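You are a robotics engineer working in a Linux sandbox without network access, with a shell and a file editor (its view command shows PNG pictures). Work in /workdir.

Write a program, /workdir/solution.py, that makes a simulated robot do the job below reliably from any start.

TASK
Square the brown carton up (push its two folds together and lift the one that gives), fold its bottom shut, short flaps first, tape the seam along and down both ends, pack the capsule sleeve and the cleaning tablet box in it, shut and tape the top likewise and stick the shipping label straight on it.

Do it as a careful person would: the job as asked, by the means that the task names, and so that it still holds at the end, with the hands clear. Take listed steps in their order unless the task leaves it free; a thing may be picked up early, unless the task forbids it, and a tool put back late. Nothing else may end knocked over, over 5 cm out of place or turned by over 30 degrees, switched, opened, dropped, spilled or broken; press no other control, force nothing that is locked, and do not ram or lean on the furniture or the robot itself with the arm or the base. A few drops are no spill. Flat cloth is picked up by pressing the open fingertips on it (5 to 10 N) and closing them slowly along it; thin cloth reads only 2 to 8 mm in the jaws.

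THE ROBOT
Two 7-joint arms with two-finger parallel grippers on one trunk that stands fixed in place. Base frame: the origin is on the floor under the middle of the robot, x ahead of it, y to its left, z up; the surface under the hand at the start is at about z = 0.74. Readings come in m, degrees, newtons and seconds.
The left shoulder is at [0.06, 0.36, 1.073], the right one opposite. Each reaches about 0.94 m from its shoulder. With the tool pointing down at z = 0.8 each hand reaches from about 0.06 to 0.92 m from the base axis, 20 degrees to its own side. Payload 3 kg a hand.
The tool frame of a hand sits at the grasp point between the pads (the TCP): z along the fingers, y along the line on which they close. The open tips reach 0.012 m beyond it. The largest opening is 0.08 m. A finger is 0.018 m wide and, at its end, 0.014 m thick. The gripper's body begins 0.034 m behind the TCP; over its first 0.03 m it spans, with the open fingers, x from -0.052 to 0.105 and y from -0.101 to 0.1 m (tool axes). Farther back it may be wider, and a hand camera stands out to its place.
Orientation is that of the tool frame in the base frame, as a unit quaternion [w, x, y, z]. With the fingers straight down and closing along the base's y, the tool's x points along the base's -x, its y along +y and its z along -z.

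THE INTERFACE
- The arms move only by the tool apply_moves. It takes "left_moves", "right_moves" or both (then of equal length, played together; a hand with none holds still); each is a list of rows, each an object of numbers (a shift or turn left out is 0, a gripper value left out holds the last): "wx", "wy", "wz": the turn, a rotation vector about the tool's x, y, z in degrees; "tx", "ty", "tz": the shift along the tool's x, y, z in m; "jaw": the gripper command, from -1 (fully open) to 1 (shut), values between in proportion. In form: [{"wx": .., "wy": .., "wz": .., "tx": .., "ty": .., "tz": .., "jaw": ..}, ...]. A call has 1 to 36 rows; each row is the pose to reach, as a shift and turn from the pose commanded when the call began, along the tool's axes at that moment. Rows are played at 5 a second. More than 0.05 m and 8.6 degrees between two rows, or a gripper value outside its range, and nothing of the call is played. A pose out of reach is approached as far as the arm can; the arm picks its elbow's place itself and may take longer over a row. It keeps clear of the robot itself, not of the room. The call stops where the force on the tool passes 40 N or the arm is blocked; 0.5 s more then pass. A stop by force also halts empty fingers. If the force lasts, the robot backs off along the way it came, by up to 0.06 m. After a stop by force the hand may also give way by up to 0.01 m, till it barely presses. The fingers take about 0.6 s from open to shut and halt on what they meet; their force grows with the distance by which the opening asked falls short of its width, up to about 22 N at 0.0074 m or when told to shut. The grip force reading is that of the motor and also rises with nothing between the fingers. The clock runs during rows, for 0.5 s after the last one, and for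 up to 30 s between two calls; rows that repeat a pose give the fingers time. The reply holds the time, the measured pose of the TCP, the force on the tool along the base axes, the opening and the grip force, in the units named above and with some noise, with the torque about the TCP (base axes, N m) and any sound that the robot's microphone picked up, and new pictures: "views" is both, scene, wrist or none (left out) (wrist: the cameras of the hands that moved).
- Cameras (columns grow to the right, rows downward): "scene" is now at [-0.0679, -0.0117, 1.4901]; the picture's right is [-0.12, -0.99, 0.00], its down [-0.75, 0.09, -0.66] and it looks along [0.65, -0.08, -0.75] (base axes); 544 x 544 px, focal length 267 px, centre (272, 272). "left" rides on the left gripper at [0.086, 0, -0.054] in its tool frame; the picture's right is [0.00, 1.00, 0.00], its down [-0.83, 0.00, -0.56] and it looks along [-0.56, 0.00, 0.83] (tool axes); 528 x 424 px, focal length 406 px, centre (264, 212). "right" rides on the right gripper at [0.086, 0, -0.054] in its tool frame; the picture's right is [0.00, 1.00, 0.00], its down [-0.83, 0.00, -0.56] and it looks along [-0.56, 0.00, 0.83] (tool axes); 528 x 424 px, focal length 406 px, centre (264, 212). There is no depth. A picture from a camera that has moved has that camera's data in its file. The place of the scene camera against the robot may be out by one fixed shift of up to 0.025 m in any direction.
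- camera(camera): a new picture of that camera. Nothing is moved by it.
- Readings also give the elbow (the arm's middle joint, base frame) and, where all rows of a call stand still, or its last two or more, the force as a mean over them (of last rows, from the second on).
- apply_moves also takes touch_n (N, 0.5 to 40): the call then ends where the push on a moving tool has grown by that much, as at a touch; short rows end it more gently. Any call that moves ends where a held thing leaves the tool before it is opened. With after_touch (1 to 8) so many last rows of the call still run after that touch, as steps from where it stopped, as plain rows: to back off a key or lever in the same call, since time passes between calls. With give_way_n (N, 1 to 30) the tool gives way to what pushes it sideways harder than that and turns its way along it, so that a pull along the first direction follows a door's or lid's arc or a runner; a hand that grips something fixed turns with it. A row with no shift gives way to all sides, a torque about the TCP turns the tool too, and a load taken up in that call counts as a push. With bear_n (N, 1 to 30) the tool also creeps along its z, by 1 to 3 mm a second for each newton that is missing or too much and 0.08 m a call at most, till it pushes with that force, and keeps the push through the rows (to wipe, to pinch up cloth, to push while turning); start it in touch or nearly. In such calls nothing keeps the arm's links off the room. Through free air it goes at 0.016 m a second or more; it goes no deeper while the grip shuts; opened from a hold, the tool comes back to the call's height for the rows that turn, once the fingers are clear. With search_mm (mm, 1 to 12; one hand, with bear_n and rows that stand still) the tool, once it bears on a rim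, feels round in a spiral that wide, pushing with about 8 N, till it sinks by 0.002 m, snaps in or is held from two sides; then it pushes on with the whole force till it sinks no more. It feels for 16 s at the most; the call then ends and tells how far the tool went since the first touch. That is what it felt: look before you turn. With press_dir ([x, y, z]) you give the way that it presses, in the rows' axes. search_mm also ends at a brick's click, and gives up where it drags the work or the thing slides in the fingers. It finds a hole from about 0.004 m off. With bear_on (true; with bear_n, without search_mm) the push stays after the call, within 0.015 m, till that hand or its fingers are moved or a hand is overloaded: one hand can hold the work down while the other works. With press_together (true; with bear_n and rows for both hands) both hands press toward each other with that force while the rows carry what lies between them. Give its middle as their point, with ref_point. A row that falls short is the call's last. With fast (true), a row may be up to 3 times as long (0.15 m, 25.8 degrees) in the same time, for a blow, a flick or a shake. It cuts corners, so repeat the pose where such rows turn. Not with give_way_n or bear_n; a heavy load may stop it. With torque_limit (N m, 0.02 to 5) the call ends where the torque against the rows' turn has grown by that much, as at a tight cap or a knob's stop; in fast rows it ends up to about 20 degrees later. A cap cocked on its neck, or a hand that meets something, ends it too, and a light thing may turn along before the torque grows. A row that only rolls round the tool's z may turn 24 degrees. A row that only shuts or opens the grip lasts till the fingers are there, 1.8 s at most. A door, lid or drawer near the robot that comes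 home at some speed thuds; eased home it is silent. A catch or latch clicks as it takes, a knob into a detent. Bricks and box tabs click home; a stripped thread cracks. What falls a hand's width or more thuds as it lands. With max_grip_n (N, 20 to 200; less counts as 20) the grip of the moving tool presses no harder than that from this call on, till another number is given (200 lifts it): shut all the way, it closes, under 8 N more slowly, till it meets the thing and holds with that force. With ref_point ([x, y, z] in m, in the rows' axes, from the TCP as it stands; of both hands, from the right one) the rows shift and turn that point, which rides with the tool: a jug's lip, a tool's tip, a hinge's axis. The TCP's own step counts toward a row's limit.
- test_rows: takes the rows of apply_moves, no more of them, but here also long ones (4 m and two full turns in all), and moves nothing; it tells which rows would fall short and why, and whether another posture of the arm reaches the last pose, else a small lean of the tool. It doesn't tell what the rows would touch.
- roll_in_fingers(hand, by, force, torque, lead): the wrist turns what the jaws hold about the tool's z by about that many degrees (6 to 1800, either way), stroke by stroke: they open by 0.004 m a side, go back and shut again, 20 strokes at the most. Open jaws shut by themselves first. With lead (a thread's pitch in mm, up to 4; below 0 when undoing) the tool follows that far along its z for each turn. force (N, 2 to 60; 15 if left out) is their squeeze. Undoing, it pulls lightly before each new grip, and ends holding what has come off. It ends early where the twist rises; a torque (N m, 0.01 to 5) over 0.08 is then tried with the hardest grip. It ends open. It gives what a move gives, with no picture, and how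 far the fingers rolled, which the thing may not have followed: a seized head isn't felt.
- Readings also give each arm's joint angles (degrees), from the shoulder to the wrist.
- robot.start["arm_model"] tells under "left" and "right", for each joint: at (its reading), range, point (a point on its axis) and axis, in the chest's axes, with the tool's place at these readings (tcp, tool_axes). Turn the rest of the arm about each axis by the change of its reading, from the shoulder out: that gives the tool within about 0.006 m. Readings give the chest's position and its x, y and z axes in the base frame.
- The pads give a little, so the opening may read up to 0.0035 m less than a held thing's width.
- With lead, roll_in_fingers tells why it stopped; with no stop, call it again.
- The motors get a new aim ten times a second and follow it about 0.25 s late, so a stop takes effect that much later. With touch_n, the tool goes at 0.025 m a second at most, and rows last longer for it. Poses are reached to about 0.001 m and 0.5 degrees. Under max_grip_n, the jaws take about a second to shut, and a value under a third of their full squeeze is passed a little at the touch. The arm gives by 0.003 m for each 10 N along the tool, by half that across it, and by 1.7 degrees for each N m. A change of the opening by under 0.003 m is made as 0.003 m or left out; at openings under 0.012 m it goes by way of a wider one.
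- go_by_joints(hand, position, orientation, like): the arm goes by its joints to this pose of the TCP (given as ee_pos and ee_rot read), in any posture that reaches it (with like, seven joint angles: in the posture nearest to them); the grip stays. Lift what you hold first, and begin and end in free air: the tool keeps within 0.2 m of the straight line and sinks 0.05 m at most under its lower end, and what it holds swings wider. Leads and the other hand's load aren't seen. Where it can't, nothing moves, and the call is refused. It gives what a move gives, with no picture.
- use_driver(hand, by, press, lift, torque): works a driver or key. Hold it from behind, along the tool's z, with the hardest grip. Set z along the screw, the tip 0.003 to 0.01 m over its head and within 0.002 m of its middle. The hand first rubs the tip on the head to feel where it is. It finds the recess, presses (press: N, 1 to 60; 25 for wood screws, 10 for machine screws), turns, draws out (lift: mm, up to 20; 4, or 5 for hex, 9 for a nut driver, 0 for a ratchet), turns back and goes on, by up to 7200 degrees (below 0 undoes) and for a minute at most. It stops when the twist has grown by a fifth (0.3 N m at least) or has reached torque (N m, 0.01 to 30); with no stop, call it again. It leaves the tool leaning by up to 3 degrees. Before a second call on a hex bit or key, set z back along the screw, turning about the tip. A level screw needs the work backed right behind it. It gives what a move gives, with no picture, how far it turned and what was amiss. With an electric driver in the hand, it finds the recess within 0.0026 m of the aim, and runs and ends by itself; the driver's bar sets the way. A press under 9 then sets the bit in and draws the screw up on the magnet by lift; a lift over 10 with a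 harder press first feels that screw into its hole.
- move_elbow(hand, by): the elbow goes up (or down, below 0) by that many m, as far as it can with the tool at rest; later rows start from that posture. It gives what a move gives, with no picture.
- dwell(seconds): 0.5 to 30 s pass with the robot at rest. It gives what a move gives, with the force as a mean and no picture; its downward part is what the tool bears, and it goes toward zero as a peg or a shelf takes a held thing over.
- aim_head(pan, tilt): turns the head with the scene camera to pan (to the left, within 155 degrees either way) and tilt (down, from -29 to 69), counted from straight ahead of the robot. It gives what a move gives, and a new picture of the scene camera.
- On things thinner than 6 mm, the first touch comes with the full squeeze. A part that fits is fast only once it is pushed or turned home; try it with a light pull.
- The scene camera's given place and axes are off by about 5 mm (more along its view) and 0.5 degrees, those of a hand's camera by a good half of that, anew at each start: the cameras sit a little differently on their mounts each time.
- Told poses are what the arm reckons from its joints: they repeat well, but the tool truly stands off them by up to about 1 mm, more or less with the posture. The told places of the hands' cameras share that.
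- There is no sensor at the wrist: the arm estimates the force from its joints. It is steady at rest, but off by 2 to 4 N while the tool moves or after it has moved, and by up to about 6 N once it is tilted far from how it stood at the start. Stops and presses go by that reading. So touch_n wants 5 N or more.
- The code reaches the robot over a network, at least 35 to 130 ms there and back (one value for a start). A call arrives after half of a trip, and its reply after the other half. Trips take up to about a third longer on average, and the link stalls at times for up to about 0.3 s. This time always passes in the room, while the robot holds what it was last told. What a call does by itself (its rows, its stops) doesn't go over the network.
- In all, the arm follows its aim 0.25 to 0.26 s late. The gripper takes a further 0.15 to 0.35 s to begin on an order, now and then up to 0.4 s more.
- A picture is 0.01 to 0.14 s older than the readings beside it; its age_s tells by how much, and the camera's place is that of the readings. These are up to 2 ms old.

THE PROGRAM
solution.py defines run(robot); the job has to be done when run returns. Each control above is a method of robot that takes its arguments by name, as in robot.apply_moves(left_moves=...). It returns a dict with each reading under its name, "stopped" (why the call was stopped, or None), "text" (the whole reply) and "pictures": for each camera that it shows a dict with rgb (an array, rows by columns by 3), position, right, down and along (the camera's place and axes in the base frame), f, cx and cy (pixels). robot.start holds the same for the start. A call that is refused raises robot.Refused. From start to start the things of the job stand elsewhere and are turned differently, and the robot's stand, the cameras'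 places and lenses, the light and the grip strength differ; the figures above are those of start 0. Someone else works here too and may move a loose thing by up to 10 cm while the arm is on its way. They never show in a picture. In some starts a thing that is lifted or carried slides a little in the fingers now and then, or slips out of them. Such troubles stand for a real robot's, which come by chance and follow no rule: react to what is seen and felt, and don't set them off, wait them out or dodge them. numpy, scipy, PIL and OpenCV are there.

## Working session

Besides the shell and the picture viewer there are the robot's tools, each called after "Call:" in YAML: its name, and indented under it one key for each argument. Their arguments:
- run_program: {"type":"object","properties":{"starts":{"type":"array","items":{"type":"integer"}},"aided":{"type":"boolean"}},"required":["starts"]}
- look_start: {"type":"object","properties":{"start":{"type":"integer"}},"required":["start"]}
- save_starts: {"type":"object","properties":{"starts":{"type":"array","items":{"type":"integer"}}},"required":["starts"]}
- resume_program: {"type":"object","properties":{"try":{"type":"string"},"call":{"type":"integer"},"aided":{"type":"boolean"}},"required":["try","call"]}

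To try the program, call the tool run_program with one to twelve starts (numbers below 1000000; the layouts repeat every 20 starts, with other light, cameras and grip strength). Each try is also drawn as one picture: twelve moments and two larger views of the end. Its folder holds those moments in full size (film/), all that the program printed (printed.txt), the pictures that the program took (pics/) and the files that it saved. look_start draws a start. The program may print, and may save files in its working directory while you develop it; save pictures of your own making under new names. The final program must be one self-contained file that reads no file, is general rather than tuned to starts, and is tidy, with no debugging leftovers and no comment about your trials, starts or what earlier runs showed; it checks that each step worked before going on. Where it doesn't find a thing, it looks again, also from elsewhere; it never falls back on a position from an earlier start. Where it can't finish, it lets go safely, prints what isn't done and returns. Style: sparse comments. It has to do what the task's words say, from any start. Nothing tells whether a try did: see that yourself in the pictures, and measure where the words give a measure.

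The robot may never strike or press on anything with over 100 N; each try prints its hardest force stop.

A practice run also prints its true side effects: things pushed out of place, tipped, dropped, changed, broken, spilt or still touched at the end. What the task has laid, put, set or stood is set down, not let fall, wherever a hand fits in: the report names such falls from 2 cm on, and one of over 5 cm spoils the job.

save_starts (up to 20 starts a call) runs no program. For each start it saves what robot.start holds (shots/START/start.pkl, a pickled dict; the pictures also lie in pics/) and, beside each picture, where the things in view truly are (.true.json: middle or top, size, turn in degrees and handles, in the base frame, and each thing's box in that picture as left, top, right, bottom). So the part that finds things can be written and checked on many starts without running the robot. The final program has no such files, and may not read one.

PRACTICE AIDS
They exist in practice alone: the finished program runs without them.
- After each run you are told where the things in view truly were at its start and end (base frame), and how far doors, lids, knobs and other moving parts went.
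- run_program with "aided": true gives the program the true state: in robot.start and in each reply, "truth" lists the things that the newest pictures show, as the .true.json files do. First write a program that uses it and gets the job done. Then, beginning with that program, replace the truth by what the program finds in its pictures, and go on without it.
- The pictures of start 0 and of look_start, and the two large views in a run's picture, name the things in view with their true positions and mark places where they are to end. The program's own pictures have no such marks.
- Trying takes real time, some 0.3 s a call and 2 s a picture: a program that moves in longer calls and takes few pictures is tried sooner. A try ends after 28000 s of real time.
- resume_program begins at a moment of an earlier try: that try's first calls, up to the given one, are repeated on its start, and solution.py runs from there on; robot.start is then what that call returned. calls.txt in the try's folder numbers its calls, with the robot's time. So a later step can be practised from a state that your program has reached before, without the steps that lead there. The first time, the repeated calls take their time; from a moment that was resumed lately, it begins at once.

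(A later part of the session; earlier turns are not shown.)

```bash
cd /workdir && ls && wc -l src/* final_v3.py solution.py && cat mkfinal.py
```

```text
__pycache__
b.sh
dev
final_v2.py
final_v3.py
log.txt
mk.sh
mkdev.py
mkfinal.py
pics
runs
shots
solution.py
src
src_ctx10a
src_ctx11a
src_ctx12a
src_ctx13a
src_ctx14a
src_ctx15a
src_ctx16a
src_ctx9a
start0
x.sh
    96 src/a_base.py
   212 src/b_motion.py
   308 src/c_vision.py
   175 src/d_poses.py
   310 src/e_plan.py
   609 src/f_job.py
     9 src/g_run.py
   173 src/z_dev.py
  1701 final_v3.py
  1918 solution.py
  5511 total
#!/usr/bin/env python
import glob,re
s=''.join(open(f).read() for f in sorted(glob.glob('/workdir/src/[a-g]_*.py')))
s=s.replace('    def note(self, *a):\n        pass\n\n','')
s=re.sub(r'^ *self\.note\(.*\n','',s,flags=re.M)
assert 'note' not in s
open('/workdir/solution.py','w').write(s.rstrip()+'\n'); compile(s,'s','exec'); print(len(s.splitlines()),'lines')
```

```bash
cd /workdir && cp solution.py dev/solution_injection.py && cp final_v3.py solution.py && cat src/f_job.py src/g_run.py
```

```text
SHAPES = {CARTON: flat_shape, GUN: gun_shape, LABEL: label_shape,
          SLEEVE: partial(goods_shape, SLEEVE), TABLETS: partial(goods_shape, TABLETS)}
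FLAP_STATES = ((0, 0), (85, 0), (85, 50), (90, 90), (0, -64), (85, -64))
Load = collections.namedtuple("Load", "name least_gap place way_back like", defaults=[None])
Step = collections.namedtuple("Step", "what do check ready", defaults=[lambda: None, None])


class Job:
    def __init__(self, robot):
        self.robot, self.bot = robot, Bot(robot)
        self.lenses = {camera: Lens() for camera in HANDS}
        self.places, self.shapes, self.edge, self.clutter, self.bench = {}, {CARTON: flat_shape()}, 0.0, None, None
        self.held, self.lost, self.blocked, self.doubted = {}, {}, set(), np.zeros(3)
        self.seen, self.strips, self.fresh_strip, self.peeling = None, [], False, None
        self.gun_retreat, self.gun_shift = [], 0.0

    def picture(self, camera):
        return self.robot.camera(camera=camera)["pictures"][camera]

    def view(self, camera):
        self.seen = View(self.picture(camera), self.lenses[camera], self.edge, self.bot.gap(camera))
        return self.seen

    def home(self, hands=(R, L), poses=HOME):
        for h in hands:
            if np.linalg.norm(self.bot.aim[h][0] - poses[h][0]) > 0.01:
                self.bot.enter({h: [poses[h]]})

    def alone(self, h, poses, gap):
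        other = OTHER[h]
        near = min(np.linalg.norm((at - HOME[other][0])[:2]) for at, _ in poses) < 0.3
        self.home([other], ASIDE if near else HOME)
        self.bot.enter({h: poses}, {h: gap})

    def look(self, target, distance, lean=20):
        h = L if target[1] > (-0.2 if target[0] < 0.55 else -0.03) else R
        h = OTHER[h] if h in self.held else h
        self.alone(h, [view_pose(h, target, distance, lean)], 0.08)
        return self.view(h)

    def search(self, name, shape, views):
        """Looks for a thing in these views and, while it isn't found, at the best guess and all over the table."""
        spots, guessing = [(0.45, -0.05), (0.5, -0.4), (0.5, 0.3), (0.65, -0.1)], False
        while True:
            match, place = max((view.search(name, shape) for view in views), key=lambda result: result[0])
            if match > 0.5:
                return place
            guessing = match > 0.3 and not guessing
            if not (guessing or spots):
                raise Failed(f"the {name} wasn't found")
            x, y = place[:2] if guessing else spots.pop(0)
            views = [self.look(V(min(x, 0.7), y, TABLE), 0.42)]

    def locate(self, name, shape=None, extras=((),), play=0, near=None):
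        """A close look at a thing. Gives its place, then the shape's arguments: one of extras, refined if it has play."""
        shape, place = shape or SHAPES[name], self.places[name] if near is None else near
        for lean in (20, 20, 30, 12):
            corners = placed(np.vstack(shape(*extras[0])), place)
            middle, span = (corners.max(0) + corners.min(0)) / 2, np.ptp(corners, axis=0)
            view = self.look(middle, 0.25 + 0.5 * span[2] + 0.3 * span[1], lean)
            fitted, match = view.fit(name, shape, [(*place, *extra) for extra in extras], (0.016, 0.016, 6, *[play] * len(extras[0])))
            self.note(name, fitted, match)
            if match > 0.65 and np.linalg.norm(fitted[:2] - place[:2]) < 0.04:
                self.places[name], self.shapes[name] = fitted[:3], shape(*fitted[3:])
                return fitted
            place = fitted[:3] if match > 0.65 else self.search(name, partial(shape, *extras[0]), [view])
        raise Failed(f"the {name} doesn't look as it should")

    def confirm(self, name, h, slack=(0.014, 0.014, 10)):
        """A last look from right beside a thing. A place that was looked at anew after a doubt is trusted."""
        place = self.places[name]
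        fitted, match = self.view(h).fit(name, lambda: self.shapes[name], [place], (0.006, 0.006, 3), 4, whole=False)
        self.note("confirm", name[:3], (fitted - place) * (1000, 1000, 1), match)
        if (match < 0.5 or np.any(abs(fitted - place) > slack)) and np.any(abs(self.doubted - place) > slack):
            self.doubted = place
            raise Failed(f"the {name} seems to have been moved")

    def note(self, *a):
        pass

    def see_tube(self, far=0.121):
        if abs(self.locate(CARTON, lambda lean: tube_shape(lean, far), [(0,)], 16)[3]) > 12:
            raise Failed("the carton isn't square")

    def see_flaps(self, z, short, long, goods=()):
        """Checks the standing carton, and puts it back on its spot if it has strayed."""
        find = partial(self.locate, CARTON, partial(box_shape, z), sorted(FLAP_STATES, key=lambda state: state != (short, long)))
        place, angles = np.split(find(), [3])
        if np.any(np.sign(angles) != np.sign((short, long))):
            raise Failed("the flaps don't stand as they should")
        if np.any(abs(place - self.bench) > (0.016, 0.016, 6)) or stretch(place) > 0.026:
            self.flip((z, z, 0.035 * Z, 0))
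            find()
        for name in goods:
            if not self.seen.holds(name, self.places[CARTON]):
                raise Failed(f"the {name} isn't in the carton")

    def see_tape(self, z):
        self.fresh_strip = False
        self.see_flaps(z, 90, 90)
        place = self.places[CARTON]
        self.bot.enter({h: [on(place, end_view(h, z))] for h in HANDS})
        contrast = [self.view(h).tape_contrast(place, SIDE[h], z + HALF[2] - 0.033) for h in HANDS]
        self.note("tails", tuple(contrast))
        if min(contrast) < 0.14 and self.strips.count(z) < 3:
            raise Failed("the tape doesn't run down both ends")

    def room(self, *names, extra=()):
        return Room(self.clutter, *extra, *(solid(BODIES[name], self.places[name]) for name in names))

    def both(self, place, pose, values, retry=True):
        """Both hands follow pose(h, value). If a jolt stops them, they go on once from where they are."""
        paths = {h: [on(place, pose(h, v)) for v in values] for h in HANDS}
        try:
            self.bot.play(paths)
        except Failed:
            if not retry:
                raise
            self.both(place, pose, values[nearest(paths[R], self.bot.aim[R]):], False)

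    def survey(self):
        self.bot.enter({h: [LOOKOUT[h]] for h in HANDS}, {h: 0.08 for h in HANDS})
        pictures = {h: [self.picture(h)] for h in HANDS}
        self.bot.move_all({h: [rolled(LOOKOUT[h], -SIDE[h] * a) for a in (15, 30, 45)] for h in HANDS})
        for h in HANDS:
            pictures[h].append(self.picture(h))
            self.lenses[h].calibrate(pictures[h], self.bot.gap(h))
        starts = sum((View(pictures[h][0], self.lenses[h]).table_starts() for h in HANDS), [])
        if len(starts) < 5:
            raise Failed("the table's edge wasn't found")
        self.edge = float(np.percentile(starts, 25))
        views = [View(pictures[h][i], self.lenses[h], self.edge) for i in (0, 1) for h in HANDS]
        self.places = {name: self.search(name, shape, views) for name, shape in SHAPES.items()}
        self.clutter = clutter(views[:2], self.places)

    def choose_flat(self, *fixed):
        return choose_flat(self.room(GUN, LABEL, *fixed), self.room(*SIZE), self.edge, self.places[CARTON], self.bench)

    def plan_path(self):
        """Chooses the carton's spot. Gives the points that it and the hands pass on the way there, and at work there."""
        self.bench = choose_bench(self.room(GUN, LABEL), self.room(*SIZE), self.edge)
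        return opening_sweeps(self.places[CARTON], self.choose_flat(), self.bench) + bench_sweeps(self.bench)

    def make_room(self):
        """Sets things aside if they lie in the carton's path, or could not be taken once it stands."""
        sweeps, gun, room = self.plan_path(), self.places[GUN], self.room(CARTON, *SIZE)
        shifts = [x - gun[0] for x in (0.48, 0.46, 0.44) if x > gun[0] + 0.05 and room.clearance(placed(GUN_POINTS, (x, *gun[1:]))) > 0.012]
        if shifts and not self.gun_shift and crowding(self.room(GUN, LABEL), sweeps) > 0.02:
            self.see_gun()
            self.take_gun(shifts[0])
            self.put_back(R)
            sweeps = self.plan_path()
        passed = np.vstack([*sweeps, placed(hand_points([gun_grasp()], 0.05), self.places[GUN])])
        for name, others in ((TABLETS, ()), (SLEEVE, (TABLETS,))):
            later = self.room(GUN, LABEL, *others, extra=[solid(OPEN_CARTON, self.bench)])
            now = self.room(*(other for other in self.places if other != name))
            in_the_way = Room(solid(BODIES[name], self.places[name])).clearance(passed) < 0.014
            way = None if in_the_way else first_in_reach(name, packings(name, self.places[name], later, self.bench), self.bot.arms)
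            if way is None or way.roll or way.cramped > 0.02:
                way = self.take_goods(name, parkings(name, self.locate(name), now, later, Room(traced(passed)), self.edge))
                self.set_down(way.hand, way.goal, *way.onward[:-1])

    def check_held(self, h):
        name, least_gap, place, *_ = self.held[h]
        if self.bot.gap(h) < least_gap or "left the tool" in str(self.bot.last["stopped"]):
            del self.held[h]
            self.lost[name], self.places[name] = place, V(*self.bot.pose(h)[0][:2], self.places[name][2])
            self.bot.jaws(h, self.bot.gap(h) + 0.01)
            raise Failed(f"the {name} slipped out")

    def set_down(self, h, place, *poses):
        *over, pose = poses
        self.bot.move(h, *over, shifted(pose, 0.05 * Z), shifted(pose, 0.025 * Z))
        self.check_held(h)
        self.bot.creep(h, pose, touch_n=10)
        self.check_held(h)
        self.bot.jaws(h, self.bot.gap(h) + 0.024)
        self.places[self.held.pop(h).name] = place
        self.bot.move(h, shifted(pose, 0.05 * Z), over[-1])

    def take_goods(self, name, ways):
        way = first_in_reach(name, (way for way in ways if (way.hand, way.lean, way.roll) not in self.blocked), self.bot.arms)
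        if way is None:
            raise Failed(f"the {name} is out of reach")
        bot, h, (pose, lifted) = self.bot, way.hand, taking_poses(name, way)
        self.note("take", h, str(way.end.round(2)), way.lean, way.roll, way.cramped, "" if way.goal is None else str(way.goal.round(2)))
        self.alone(h, [shifted(pose, 0.07 * Z), pose, lifted, *way.onward], SIZE[name][1] + 0.022)
        self.confirm(name, h)
        self.blocked.add((h, way.lean, way.roll))
        bot.lower(h, pose)
        self.blocked.clear()
        for opening in V(*SIZE[name][1:]) - 0.0045:
            bot.jaws(h, opening + 0.0032 * bool(way.roll))
            if bot.gap(h) > opening + (0.004 if way.roll else 0.0008):
                break
        if way.roll:
            bot.move(h, shifted(pose, 0.01 * Z))
            bot.jaws(h, opening)
        self.held[h] = Load(name, opening + 0.0008, way.end, (lifted, pose))
        self.note("grip", bot.gap(h), bot.last[h + "_finger_force"])
        bot.move(h, shifted(pose, 0.02 * Z), lifted)
        self.check_held(h)
        return way

    def slide_carton(self):
        for height in (0.0085, 0.0075, 0.007, 0.0065):
            start = self.locate(CARTON)
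            flat = self.choose_flat(*SIZE)
            if np.linalg.norm((flat - start) * (1, 1, 0.003)) < 0.012:
                return
            h = L if start[1] + flat[1] > -0.1 else R
            over, press = (touch(V(0, 0, TABLE + z), down(), -Z, 0.08) for z in (0.03, height))
            self.alone(h, [on(start, over), on(flat, press)], 0.08)
            self.confirm(CARTON, h)
            self.bot.creep(h, on(start, press), touch_n=20)
            self.bot.play({h: path(self.bot.aim[h], [on(flat, press)], 0.008, 2)})
            self.bot.move(h, on(flat, over), raised(on(flat, over), 0.95))
            self.places[CARTON] = flat
        self.locate(CARTON)

    def square(self):
        self.slide_carton()
        bot, place = self.bot, self.places[CARTON]
        K = axes(place)[1]
        outside = {h: shifted(on(place, square_pose(h, 2)), K @ Y * SIDE[h] * 0.012) for h in HANDS}
        bot.enter({h: [shifted(outside[h], 0.012 * Z), *(on(place, square_pose(h, a)) for a in (45, 90))] for h in (R, L)}, {L: 0.0, R: 0.046})
        self.confirm(CARTON, L, (0.05, 0.015, 6))
        bot.creep(L, shifted(outside[L], 0.003 * Z), step=0.002)
        bot.creep(L, shifted(outside[L], -0.005 * Z), step=0.0005, touch_n=6)
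        error = np.clip(bot.pose(L)[0][2] + 0.0015 - outside[L][0][2], -0.002, 0.003) * Z

        def pose(h, a, press=0.003):
            return shifted(square_pose(h, a, push, press), error * (h == L))

        bot.move_all({L: [shifted(outside[L], error)], R: [outside[R]]}, step=0.005)
        push, rest = 0.0, bot.force(R)
        bot.creep(L, on(place, pose(L, 2)))
        for push in steps(-0.003, 0.03, 0.003):
            bot.creep(R, on(place, pose(R, 2)))
            if (rest - bot.force(R)) @ K @ Y > 18:
                break
        else:
            raise Failed("the fingers missed the folds")
        self.note("push", error[2], push, rest - bot.force(R))
        self.both(place, pose, steps(2, 131, 4))
        bot.dwell(25)
        bot.play({R: [on(place, pose(R, a, 0.001)) for a in steps(131, 94.5, 4)]})
        bot.creep(R, shifted(bot.aim[R], K @ V(0, -0.012, 0.008)), step=0.002)
        bot.move_all({h: [shifted(bot.aim[h], K @ V(0, SIDE[h] * 0.03, 0.1))] for h in HANDS})
        self.places[CARTON] = place + (*K[:2, 1] * 0.01, 0)

    def flip(self, flip):
        start, end = self.places[CARTON], lying_place(self.bench) if flip[1] == LYING else self.bench

        def pose(h, k, lift=0.0, out=-0.002):
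            return on(part_way(start, end, k), flip_pose(h, flip, k, lift, out))

        def play(values):
            self.bot.play({h: [pose(h, *v) for v in values] for h in HANDS})

        self.bot.enter({h: [pose(h, 0, 0.08, 0.045), pose(h, 0), pose(h, 0.3, 0.015), pose(h, 0.6, 0.015), pose(h, 1)] for h in (R, L)},
                       {h: 0.0 for h in HANDS})
        self.confirm(CARTON, L)
        self.bot.move_all({h: [pose(h, 0, 0, 0.0185)] for h in HANDS})
        play([(0, 0, out) for out in (0.0125, 0.0075, 0.0035, 0.0015, 0, -0.002, -0.002)])
        play([(0, lift) for lift in (0.002, 0.006, 0.011, 0.015)] + [(k * k * (3 - 2 * k), 0.015) for k in steps(0, 1, 1 / 25)]
             + [(1, lift) for lift in (0.011, 0.007, 0.004, 0.002, 0.0005, 0)])
        play([(1, 0, out) for out in (0.0005, 0.0035, 0.0115, 0.0215)] + [(1, up, 0.0215 + up / 4) for up in steps(0, 0.16, 0.04)])
        self.places[CARTON] = V(*end)

    def bend(self, pose, angles, gap, seconds, away, hover=0.015):
        """Both hands bend two opposite flaps together, so that the carton stays put, and hold them till the creases set."""
        bot, place, (start, limit, back) = self.bot, self.places[CARTON], angles
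        bot.enter({h: [on(place, shifted(pose(h, start, hover), 0.03 * Z)), *(on(place, pose(h, a)) for a in (start, 10, 90, limit))]
< truncated lines 275-321 >
...."""
        spots = [self.places[GUN], (0.55, -0.35), (0.5, 0.15), (0.62, -0.1), (0.5, -0.55)]
        for _ in range(7):
            target, views = V(*spots.pop(0)[:2], GUN_Z), []
            for yaw in (0, 70, -70, 180):
                pose = side_view(target, yaw)
                h = L if pose[0][1] > MIDDLE else R
                if self.bot.arms[h].posture([levelled(pose), pose])[1] > 4 and self.passes(partial(self.alone, h, [pose], 0.08)):
                    views.append(View(self.picture(h), self.lenses[h]))
            lie, match = fit_fallen_gun(views, self.shapes[CARTON], self.places[CARTON], self.edge) if len(views) > 1 else (None, 0.0)
            self.note("fallen", lie, match, views)
            if match > 0.3:
                spots.insert(0, fallen(V(0.06, 0, GUN_Z), lie))
                if match > 0.5 and np.linalg.norm((spots[0] - target)[:2]) < 0.12:
                    self.places[GUN] = spots[0]
                    return lie
            spots.append(target)
        raise Failed("the tape gun wasn't found")

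    def start_stroke(self, strokes, room, gap):
        """Takes a hand to the start of the stroke that has room and is in reach. Gives the hand and the stroke."""
        def rating(choice):
            h, (cost, poses) = choice
            return min(10, self.bot.arms[h].posture(poses)[1]) - 1000 * (cost + lack(room, hand_points(poses, gap))) - (h == L)

        h, (_, poses) = max(itertools.product(HANDS, strokes), key=rating)
        self.alone(h, poses, gap)
        return h, poses

    def slide_gun(self, lie, goal, room):
        """Two fingertips bear on the gun's head and push it over the table."""
        bot, (h, (_, first, last)) = self.bot, self.start_stroke(slidings(lie, goal), room, 0.07)
        bot.creep(h, first, touch_n=7)
        bot.play({h: path(bot.aim[h], [raised(last, bot.aim[h][0][2])], 0.006, 2)}, bear_n=12)
        bot.sync(h)
        bot.move(h, shifted(bot.aim[h], 0.06 * Z))

    def tip_gun(self, lie, room):
        bot, (h, (_, grip, *tilted, away)) = self.bot, self.start_stroke(tippings(lie, room), room, 0.08)
        bot.lower(h, grip)
        bot.jaws(h, 0.048)
        try:
            bot.creep(h, *tilted)
        finally:
            bot.jaws(h, 0.08)
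        bot.creep(h, away, step=0.008)

    def right_gun(self, rise, carry, lay):
        bot = self.bot
        self.alone(R, [shifted(rise[0], 0.06 * Z), *rise, *carry, *lay], 0.056)
        bot.lower(R, rise[0])
        bot.jaws(R, 0.0)
        try:
            for poses in (rise, carry, lay):
                if bot.gap(R) > 0.015:
                    bot.creep(R, *poses, step=0.02)
                    self.note("righting", bot.gap(R), bot.force(R))
        finally:
            bot.jaws(R, 0.045)
            self.places[GUN] = bot.aim[R][0] + 0.1 * X
        bot.move(R, shifted(bot.aim[R], 0.06 * Z))

    def fetch_gun(self, place):
        """Brings a gun that has slipped out back to its place."""
        self.passes(partial(self.locate, CARTON, self.shapes[CARTON].copy))
        room = self.room(LABEL, *SIZE, extra=[solid(self.shapes[CARTON], self.places[CARTON])])
        for _ in range(7):
            lie = self.find_fallen_gun()
            off = wrap(place - lie[:3])
            if abs(wrap(lie[5], 180)) > 60:
                self.tip_gun(lie, room)
            elif np.any(abs(V(*off, *wrap(lie[4:]))) > (0.15, 0.15, 50, 8, 20)):
                way = next(rightings(lie, place, room, self.edge, self.bot.arms[R]), None)
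                self.right_gun(*way) if way else self.slide_gun(lie, roomier(lie, room, self.edge), room)
            elif np.any(abs(off) > (0.018, 0.018, 8)):
                self.slide_gun(lie, lie[:3] + off, room)
            else:
                self.places[GUN] = lie[:3]
                return
        raise Failed("the tape gun isn't back in its place")

    def see_gun(self):
        place = self.places[GUN]
        if not self.passes(partial(self.locate, GUN)):
            self.lost[GUN] = place
            raise Failed("the tape gun doesn't lie as it did")

    def recover(self):
        for name, place in list(self.lost.items()):
            self.fetch_gun(place) if name == GUN else self.locate(name)
            del self.lost[name]

    def tape(self, z):
        """The left hand holds the flaps down; the gun rolls up the left end, along the seam and down the right end."""
        bot, place, end, slid = self.bot, self.places[CARTON], HALF[1], 0.0

        def holding(along, *ups):
            return [on(place, hold_pose(z, along, up)) for up in ups]

        def roll(points):
            bot.heard = ""
            bot.play({R: [on(place, gun_pose(z, *point, slid=slid)) for point in points]})
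            self.note("roll", bot.force(R), bot.heard)
            self.check_held(R)
            return bot.heard

        if self.fresh_strip:
            return
        self.see_gun()
        self.home([R])
        bot.enter({L: holding(-0.053, 0.13, 0)}, like=WRIST_CLEAR)
        self.confirm(CARTON, L)
        bot.move(L, *holding(-0.053, 0.055), gap=0.08)
        bot.creep(L, *holding(-0.053, 0.02))
        bot.creep(L, *holding(-0.053, -0.004), gap=0.06)
        self.note("hold", bot.last["left_joint angles"], bot.force(L), bot.last["right_finger_force"])
        self.take_gun(-self.gun_shift * (z == UPRIGHT))
        detour = [on(place, pose) for pose in gun_detour(z)]
        self.gun_retreat = detour[-2::-1]
        bot.move(R, *detour)
        self.note("gun", bot.last["right_joint angles"], bot.last["right_finger_force"])
        press = np.interp(bot.last["right_finger_force"], (24, 40), (0.005, 0.002)) + 0.003 * self.strips.count(z)
        for deep in press + V(0, 0.003, 0.006, 0.009):
            rise = [(end - deep - 0.6 * press * ramp(up, -0.045, 0) + 0.005 * ramp(up, 0, 0.015), up) for up in steps(-0.045, 0.027, 0.0036)]
            if "rip" in roll([(end + out - deep, -0.045) for out in steps(0.03, 0, 0.003)] + rise[:7]) and "rip" in roll(rise[7:]):
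                break
            bot.move(R, shifted(bot.aim[R], 0.04 * Y), detour[-1], step=0.01)
        else:
            raise Failed("the tape didn't take")
        roll([(end - s - deep, 0.027) for s in (0.005, 0.01)] + [(end - 0.01 - deep, 0.025)])
        rest = bot.force(R)[2]
        for up in steps(0.025, 0, 0.0015):
            bot.play({R: [on(place, gun_pose(z, end - 0.01 - deep, up))]})
            if bot.force(R)[2] > rest + 7:
                slid = up - 0.012
                break
        self.note("slid", slid, bot.force(R)[2] - rest)
        if "rip" not in roll([(end - s, 0.0095) for s in steps(0.01 + deep, 0.05, 0.003)]):
            raise Failed("the tape didn't take")
        bot.creep(L, *holding(-0.053, 0.02), step=0.005)
        bot.move(L, on(place, shifted(hold_pose(z, -0.05, 0.04), -0.11 * X)))
        self.gun_retreat = [on(place, gun_pose(z, -end - 0.13, 0.05, -110))]
        roll([(end - s, 0.0095, np.interp(s, (0.05, 0.19), (-85, -130))) for s in steps(0.05, 0.2, 0.006)])
        bot.move(L, *holding(0.04, 0.04, 0.008))
        bot.creep(L, *holding(0.04, -0.005))
        self.note("hold2", bot.force(L))
        roll([(-end - out, 0.0095, -130) for out in steps(-0.007, 0.024, 0.004)]
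             + [(-end - 0.024, 0.0095 - 0.0145 * k, -130 - 30 * k) for k in steps(0, 1, 0.15)]
             + [(-end - out, -0.005, -160) for out in steps(0.024, 0.004 - press / 2, 0.003)])
        roll([(-end - 0.004 + press / 2, up, -160) for up in steps(-0.005, -0.042, 0.004)])
        if "snap" not in roll([(-end - out, -0.042, np.interp(out, (0.02, 0.06), (-160, -141))) for out in steps(0.004, 0.13, 0.008)]):
            raise Failed("the tape wasn't cut")
        self.strips.append(z)
        self.fresh_strip = True
        bot.move_all({R: self.gun_retreat, L: holding(0.04, 0.1)})
        self.gun_retreat = []
        self.put_back(R)

    def pack(self, name, others):
        bot, place = self.bot, self.places[CARTON]
        if self.seen.holds(name, place):
            return
        room = self.room(GUN, LABEL, *others, extra=[solid(OPEN_CARTON, place)])
        way = self.take_goods(name, packings(name, self.locate(name), room, place))
        h, (*over, inside) = way.hand, way.onward
        bot.move(h, *over)
        self.check_held(h)
        bot.lower(h, inside, 0.015)
        bot.jaws(h, self.held.pop(h).least_gap + 0.0097)
        self.places[name] = place
        bot.move(h, shifted(bot.aim[h], 0.03 * Z), raised(bot.aim[h], 1.0), step=0.025)

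    def take_label(self):
        bot, label, place = self.bot, self.locate(LABEL), self.places[CARTON]
        room = self.room(GUN, extra=[solid(box_shape(UPRIGHT), place)])
        h, swing, pitch = self.peeling = choose_peeling(label, place, room, bot.arms, self.blocked)
        self.note("peel", *self.peeling)
        _, before, *bent, peeled, lifted = poses = peel_poses(h, swing, label, pitch)
        self.blocked.add(self.peeling)
        self.home([OTHER[h]], ASIDE if h == R else HOME)
        bot.enter({h: poses}, {h: 0.045})
        self.blocked.clear()
        self.confirm(LABEL, h)
        bot.move(h, before)
        bot.move(h, bent[0], step=0.01)
        bot.play({h: bent + bent[-1:] * 5}, {h: [*np.linspace(0.045, 0.014, len(bent))] + [0.0] * 5})
        self.held[h] = Load(LABEL, -1, label, (lifted, bent[-1]))
        bot.creep(h, peeled)
        bot.move(h, lifted, step=0.012)

    def stick_label(self):
        if not self.held:
            self.take_label()
        bot, place, (h, swing, _) = self.bot, self.places[CARTON], self.peeling
        *laying, free, away = poses = lay_poses(h, swing, place)
        other = OTHER[h]

        def dab(along, *ups):
            return [on(place, dab_pose(other, along, up)) for up in ups]

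        bot.enter({h: poses})
        bot.enter({other: dab(0.11, 0.12) + dab(0.035, 0) + dab(-0.05, 0)}, {other: 0.03})
        bot.creep(h, *laying)
        bot.move(other, *dab(0.02, 0.02))
        bot.creep(other, *dab(0.02, -0.004))
        del self.held[h]
        bot.jaws(h, 0.012)
        bot.creep(h, free, step=0.002)
        bot.move(h, away)
        self.home([h])
        for along in (0.02, 0.047, 0.0, -0.02, -0.047):
            bot.creep(other, *dab(along, 0.006, -0.004, -0.004, 0.006))
        bot.move(other, raised(bot.aim[other], 1.0))

    def see_label(self):
        place = self.places[CARTON]
        goal = V(*placed(LABEL_ACROSS * X, place)[:2], place[2] + 90)
        off = self.locate(LABEL, partial(label_shape, UPRIGHT + HALF[2]), near=goal) - goal
        if np.linalg.norm(off[:2]) > 0.03 or abs(wrap(off[2], 180)) > 8:
            raise Failed("the label isn't straight on the carton")

    def withdraw(self, keep=None):
        """Lifts the hands off the work, puts back what they hold, and takes them home."""
        bot, retreat, self.gun_retreat = self.bot, self.gun_retreat, []
        calmly = partial(contextlib.suppress, Failed, self.robot.Refused)
        bot.sync(*HANDS)
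        for h in list(self.held):
            self.passes(partial(self.check_held, h))
        for pose in retreat and [shifted(bot.aim[R], 0.02 * Z), *retreat[nearest(retreat, bot.aim[R]):]]:
            with calmly():
                bot.move(R, pose, step=0.02)
        for h in sorted(HANDS, key=lambda h: -bot.aim[h][0][2]):
            back = shifted(bot.aim[h], 0.02 * Z - 0.015 * bot.aim[h][1][:, 2])
            if back[0][2] < 1.03:
                with calmly():
                    bot.move(h, back, levelled(back), step=0.02)
        for h in sorted(HANDS, key=lambda h: h not in self.held):
            with calmly():
                if h in self.held and self.held[h].name != keep:
                    bot.enter({h: self.held[h].way_back}, like=self.held[h].like)
                    self.set_down(h, self.held[h].place, *self.held[h].way_back)
            with calmly():
                self.home([h])
            if h in self.held:
                self.passes(partial(self.check_held, h))

    def steps(self):
        flaps, bottom, top = partial(partial, self.see_flaps), UPSIDE_DOWN, UPRIGHT
        return [Step("look the table over", self.survey),
                Step("make room", self.make_room),
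                Step("square the carton up", self.square, self.see_tube),
                Step("stand it bottom up", partial(self.flip, FLIPS[0]), flaps(bottom, 0, 0)),
                Step("fold the bottom's short flaps", partial(self.fold_short_flaps, bottom), flaps(bottom, 85, 0)),
                Step("fold the bottom's long flaps", partial(self.fold_long_flaps, bottom), flaps(bottom, 85, 50)),
                Step("tape the bottom", partial(self.tape, bottom), partial(self.see_tape, bottom), flaps(bottom, 85, 50)),
                Step("lay the carton on its side", partial(self.flip, FLIPS[1]), partial(self.see_tube, HALF[2])),
                Step("stand it upright", partial(self.flip, FLIPS[2]), flaps(top, 0, 0)),
                Step("spread the top's long flaps", self.spread_flaps, flaps(top, 0, -64)),
                Step("pack the capsule sleeve", partial(self.pack, SLEEVE, [TABLETS]), flaps(top, 0, -64, [SLEEVE])),
                Step("pack the tablet box", partial(self.pack, TABLETS, []), flaps(top, 0, -64, SIZE)),
                Step("fold the top's short flaps", partial(self.fold_short_flaps, top), flaps(top, 85, -64)),
                Step("fold the top's long flaps", partial(self.fold_long_flaps, top), flaps(top, 85, 50)),
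                Step("tape the top", partial(self.tape, top), partial(self.see_tape, top), flaps(top, 85, 50)),
                Step("stick the label on", self.stick_label, self.see_label)]

    def carry_out(self, before, step):
        """Does a step. After a trouble it looks whether the step before still stands, else whether this one came off."""
        for attempt in range(5):
            try:
                self.recover()
                if attempt and not self.passes(step.ready or before.check):
                    step.check()
                    return True
                step.do()
                step.check()
                return True
            except (Failed, self.robot.Refused) as trouble:
                print(f"Trouble in the step '{step.what}': {trouble}")
                self.note("trouble")
                self.withdraw(keep=LABEL)
        return False

    def passes(self, check):
        with contextlib.suppress(Failed):
            check()
            return True
        return False


def run(robot):
    job = Job(robot)
    plan, done = job.steps(), 0
    try:
        while done < len(plan) and job.carry_out(plan[max(0, done - 1)], plan[done]):
            done += 1
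    finally:
        job.withdraw()
        print("Not done: " + "; ".join(step.what for step in plan[done:]) if done < len(plan) else "The job is done.")
```

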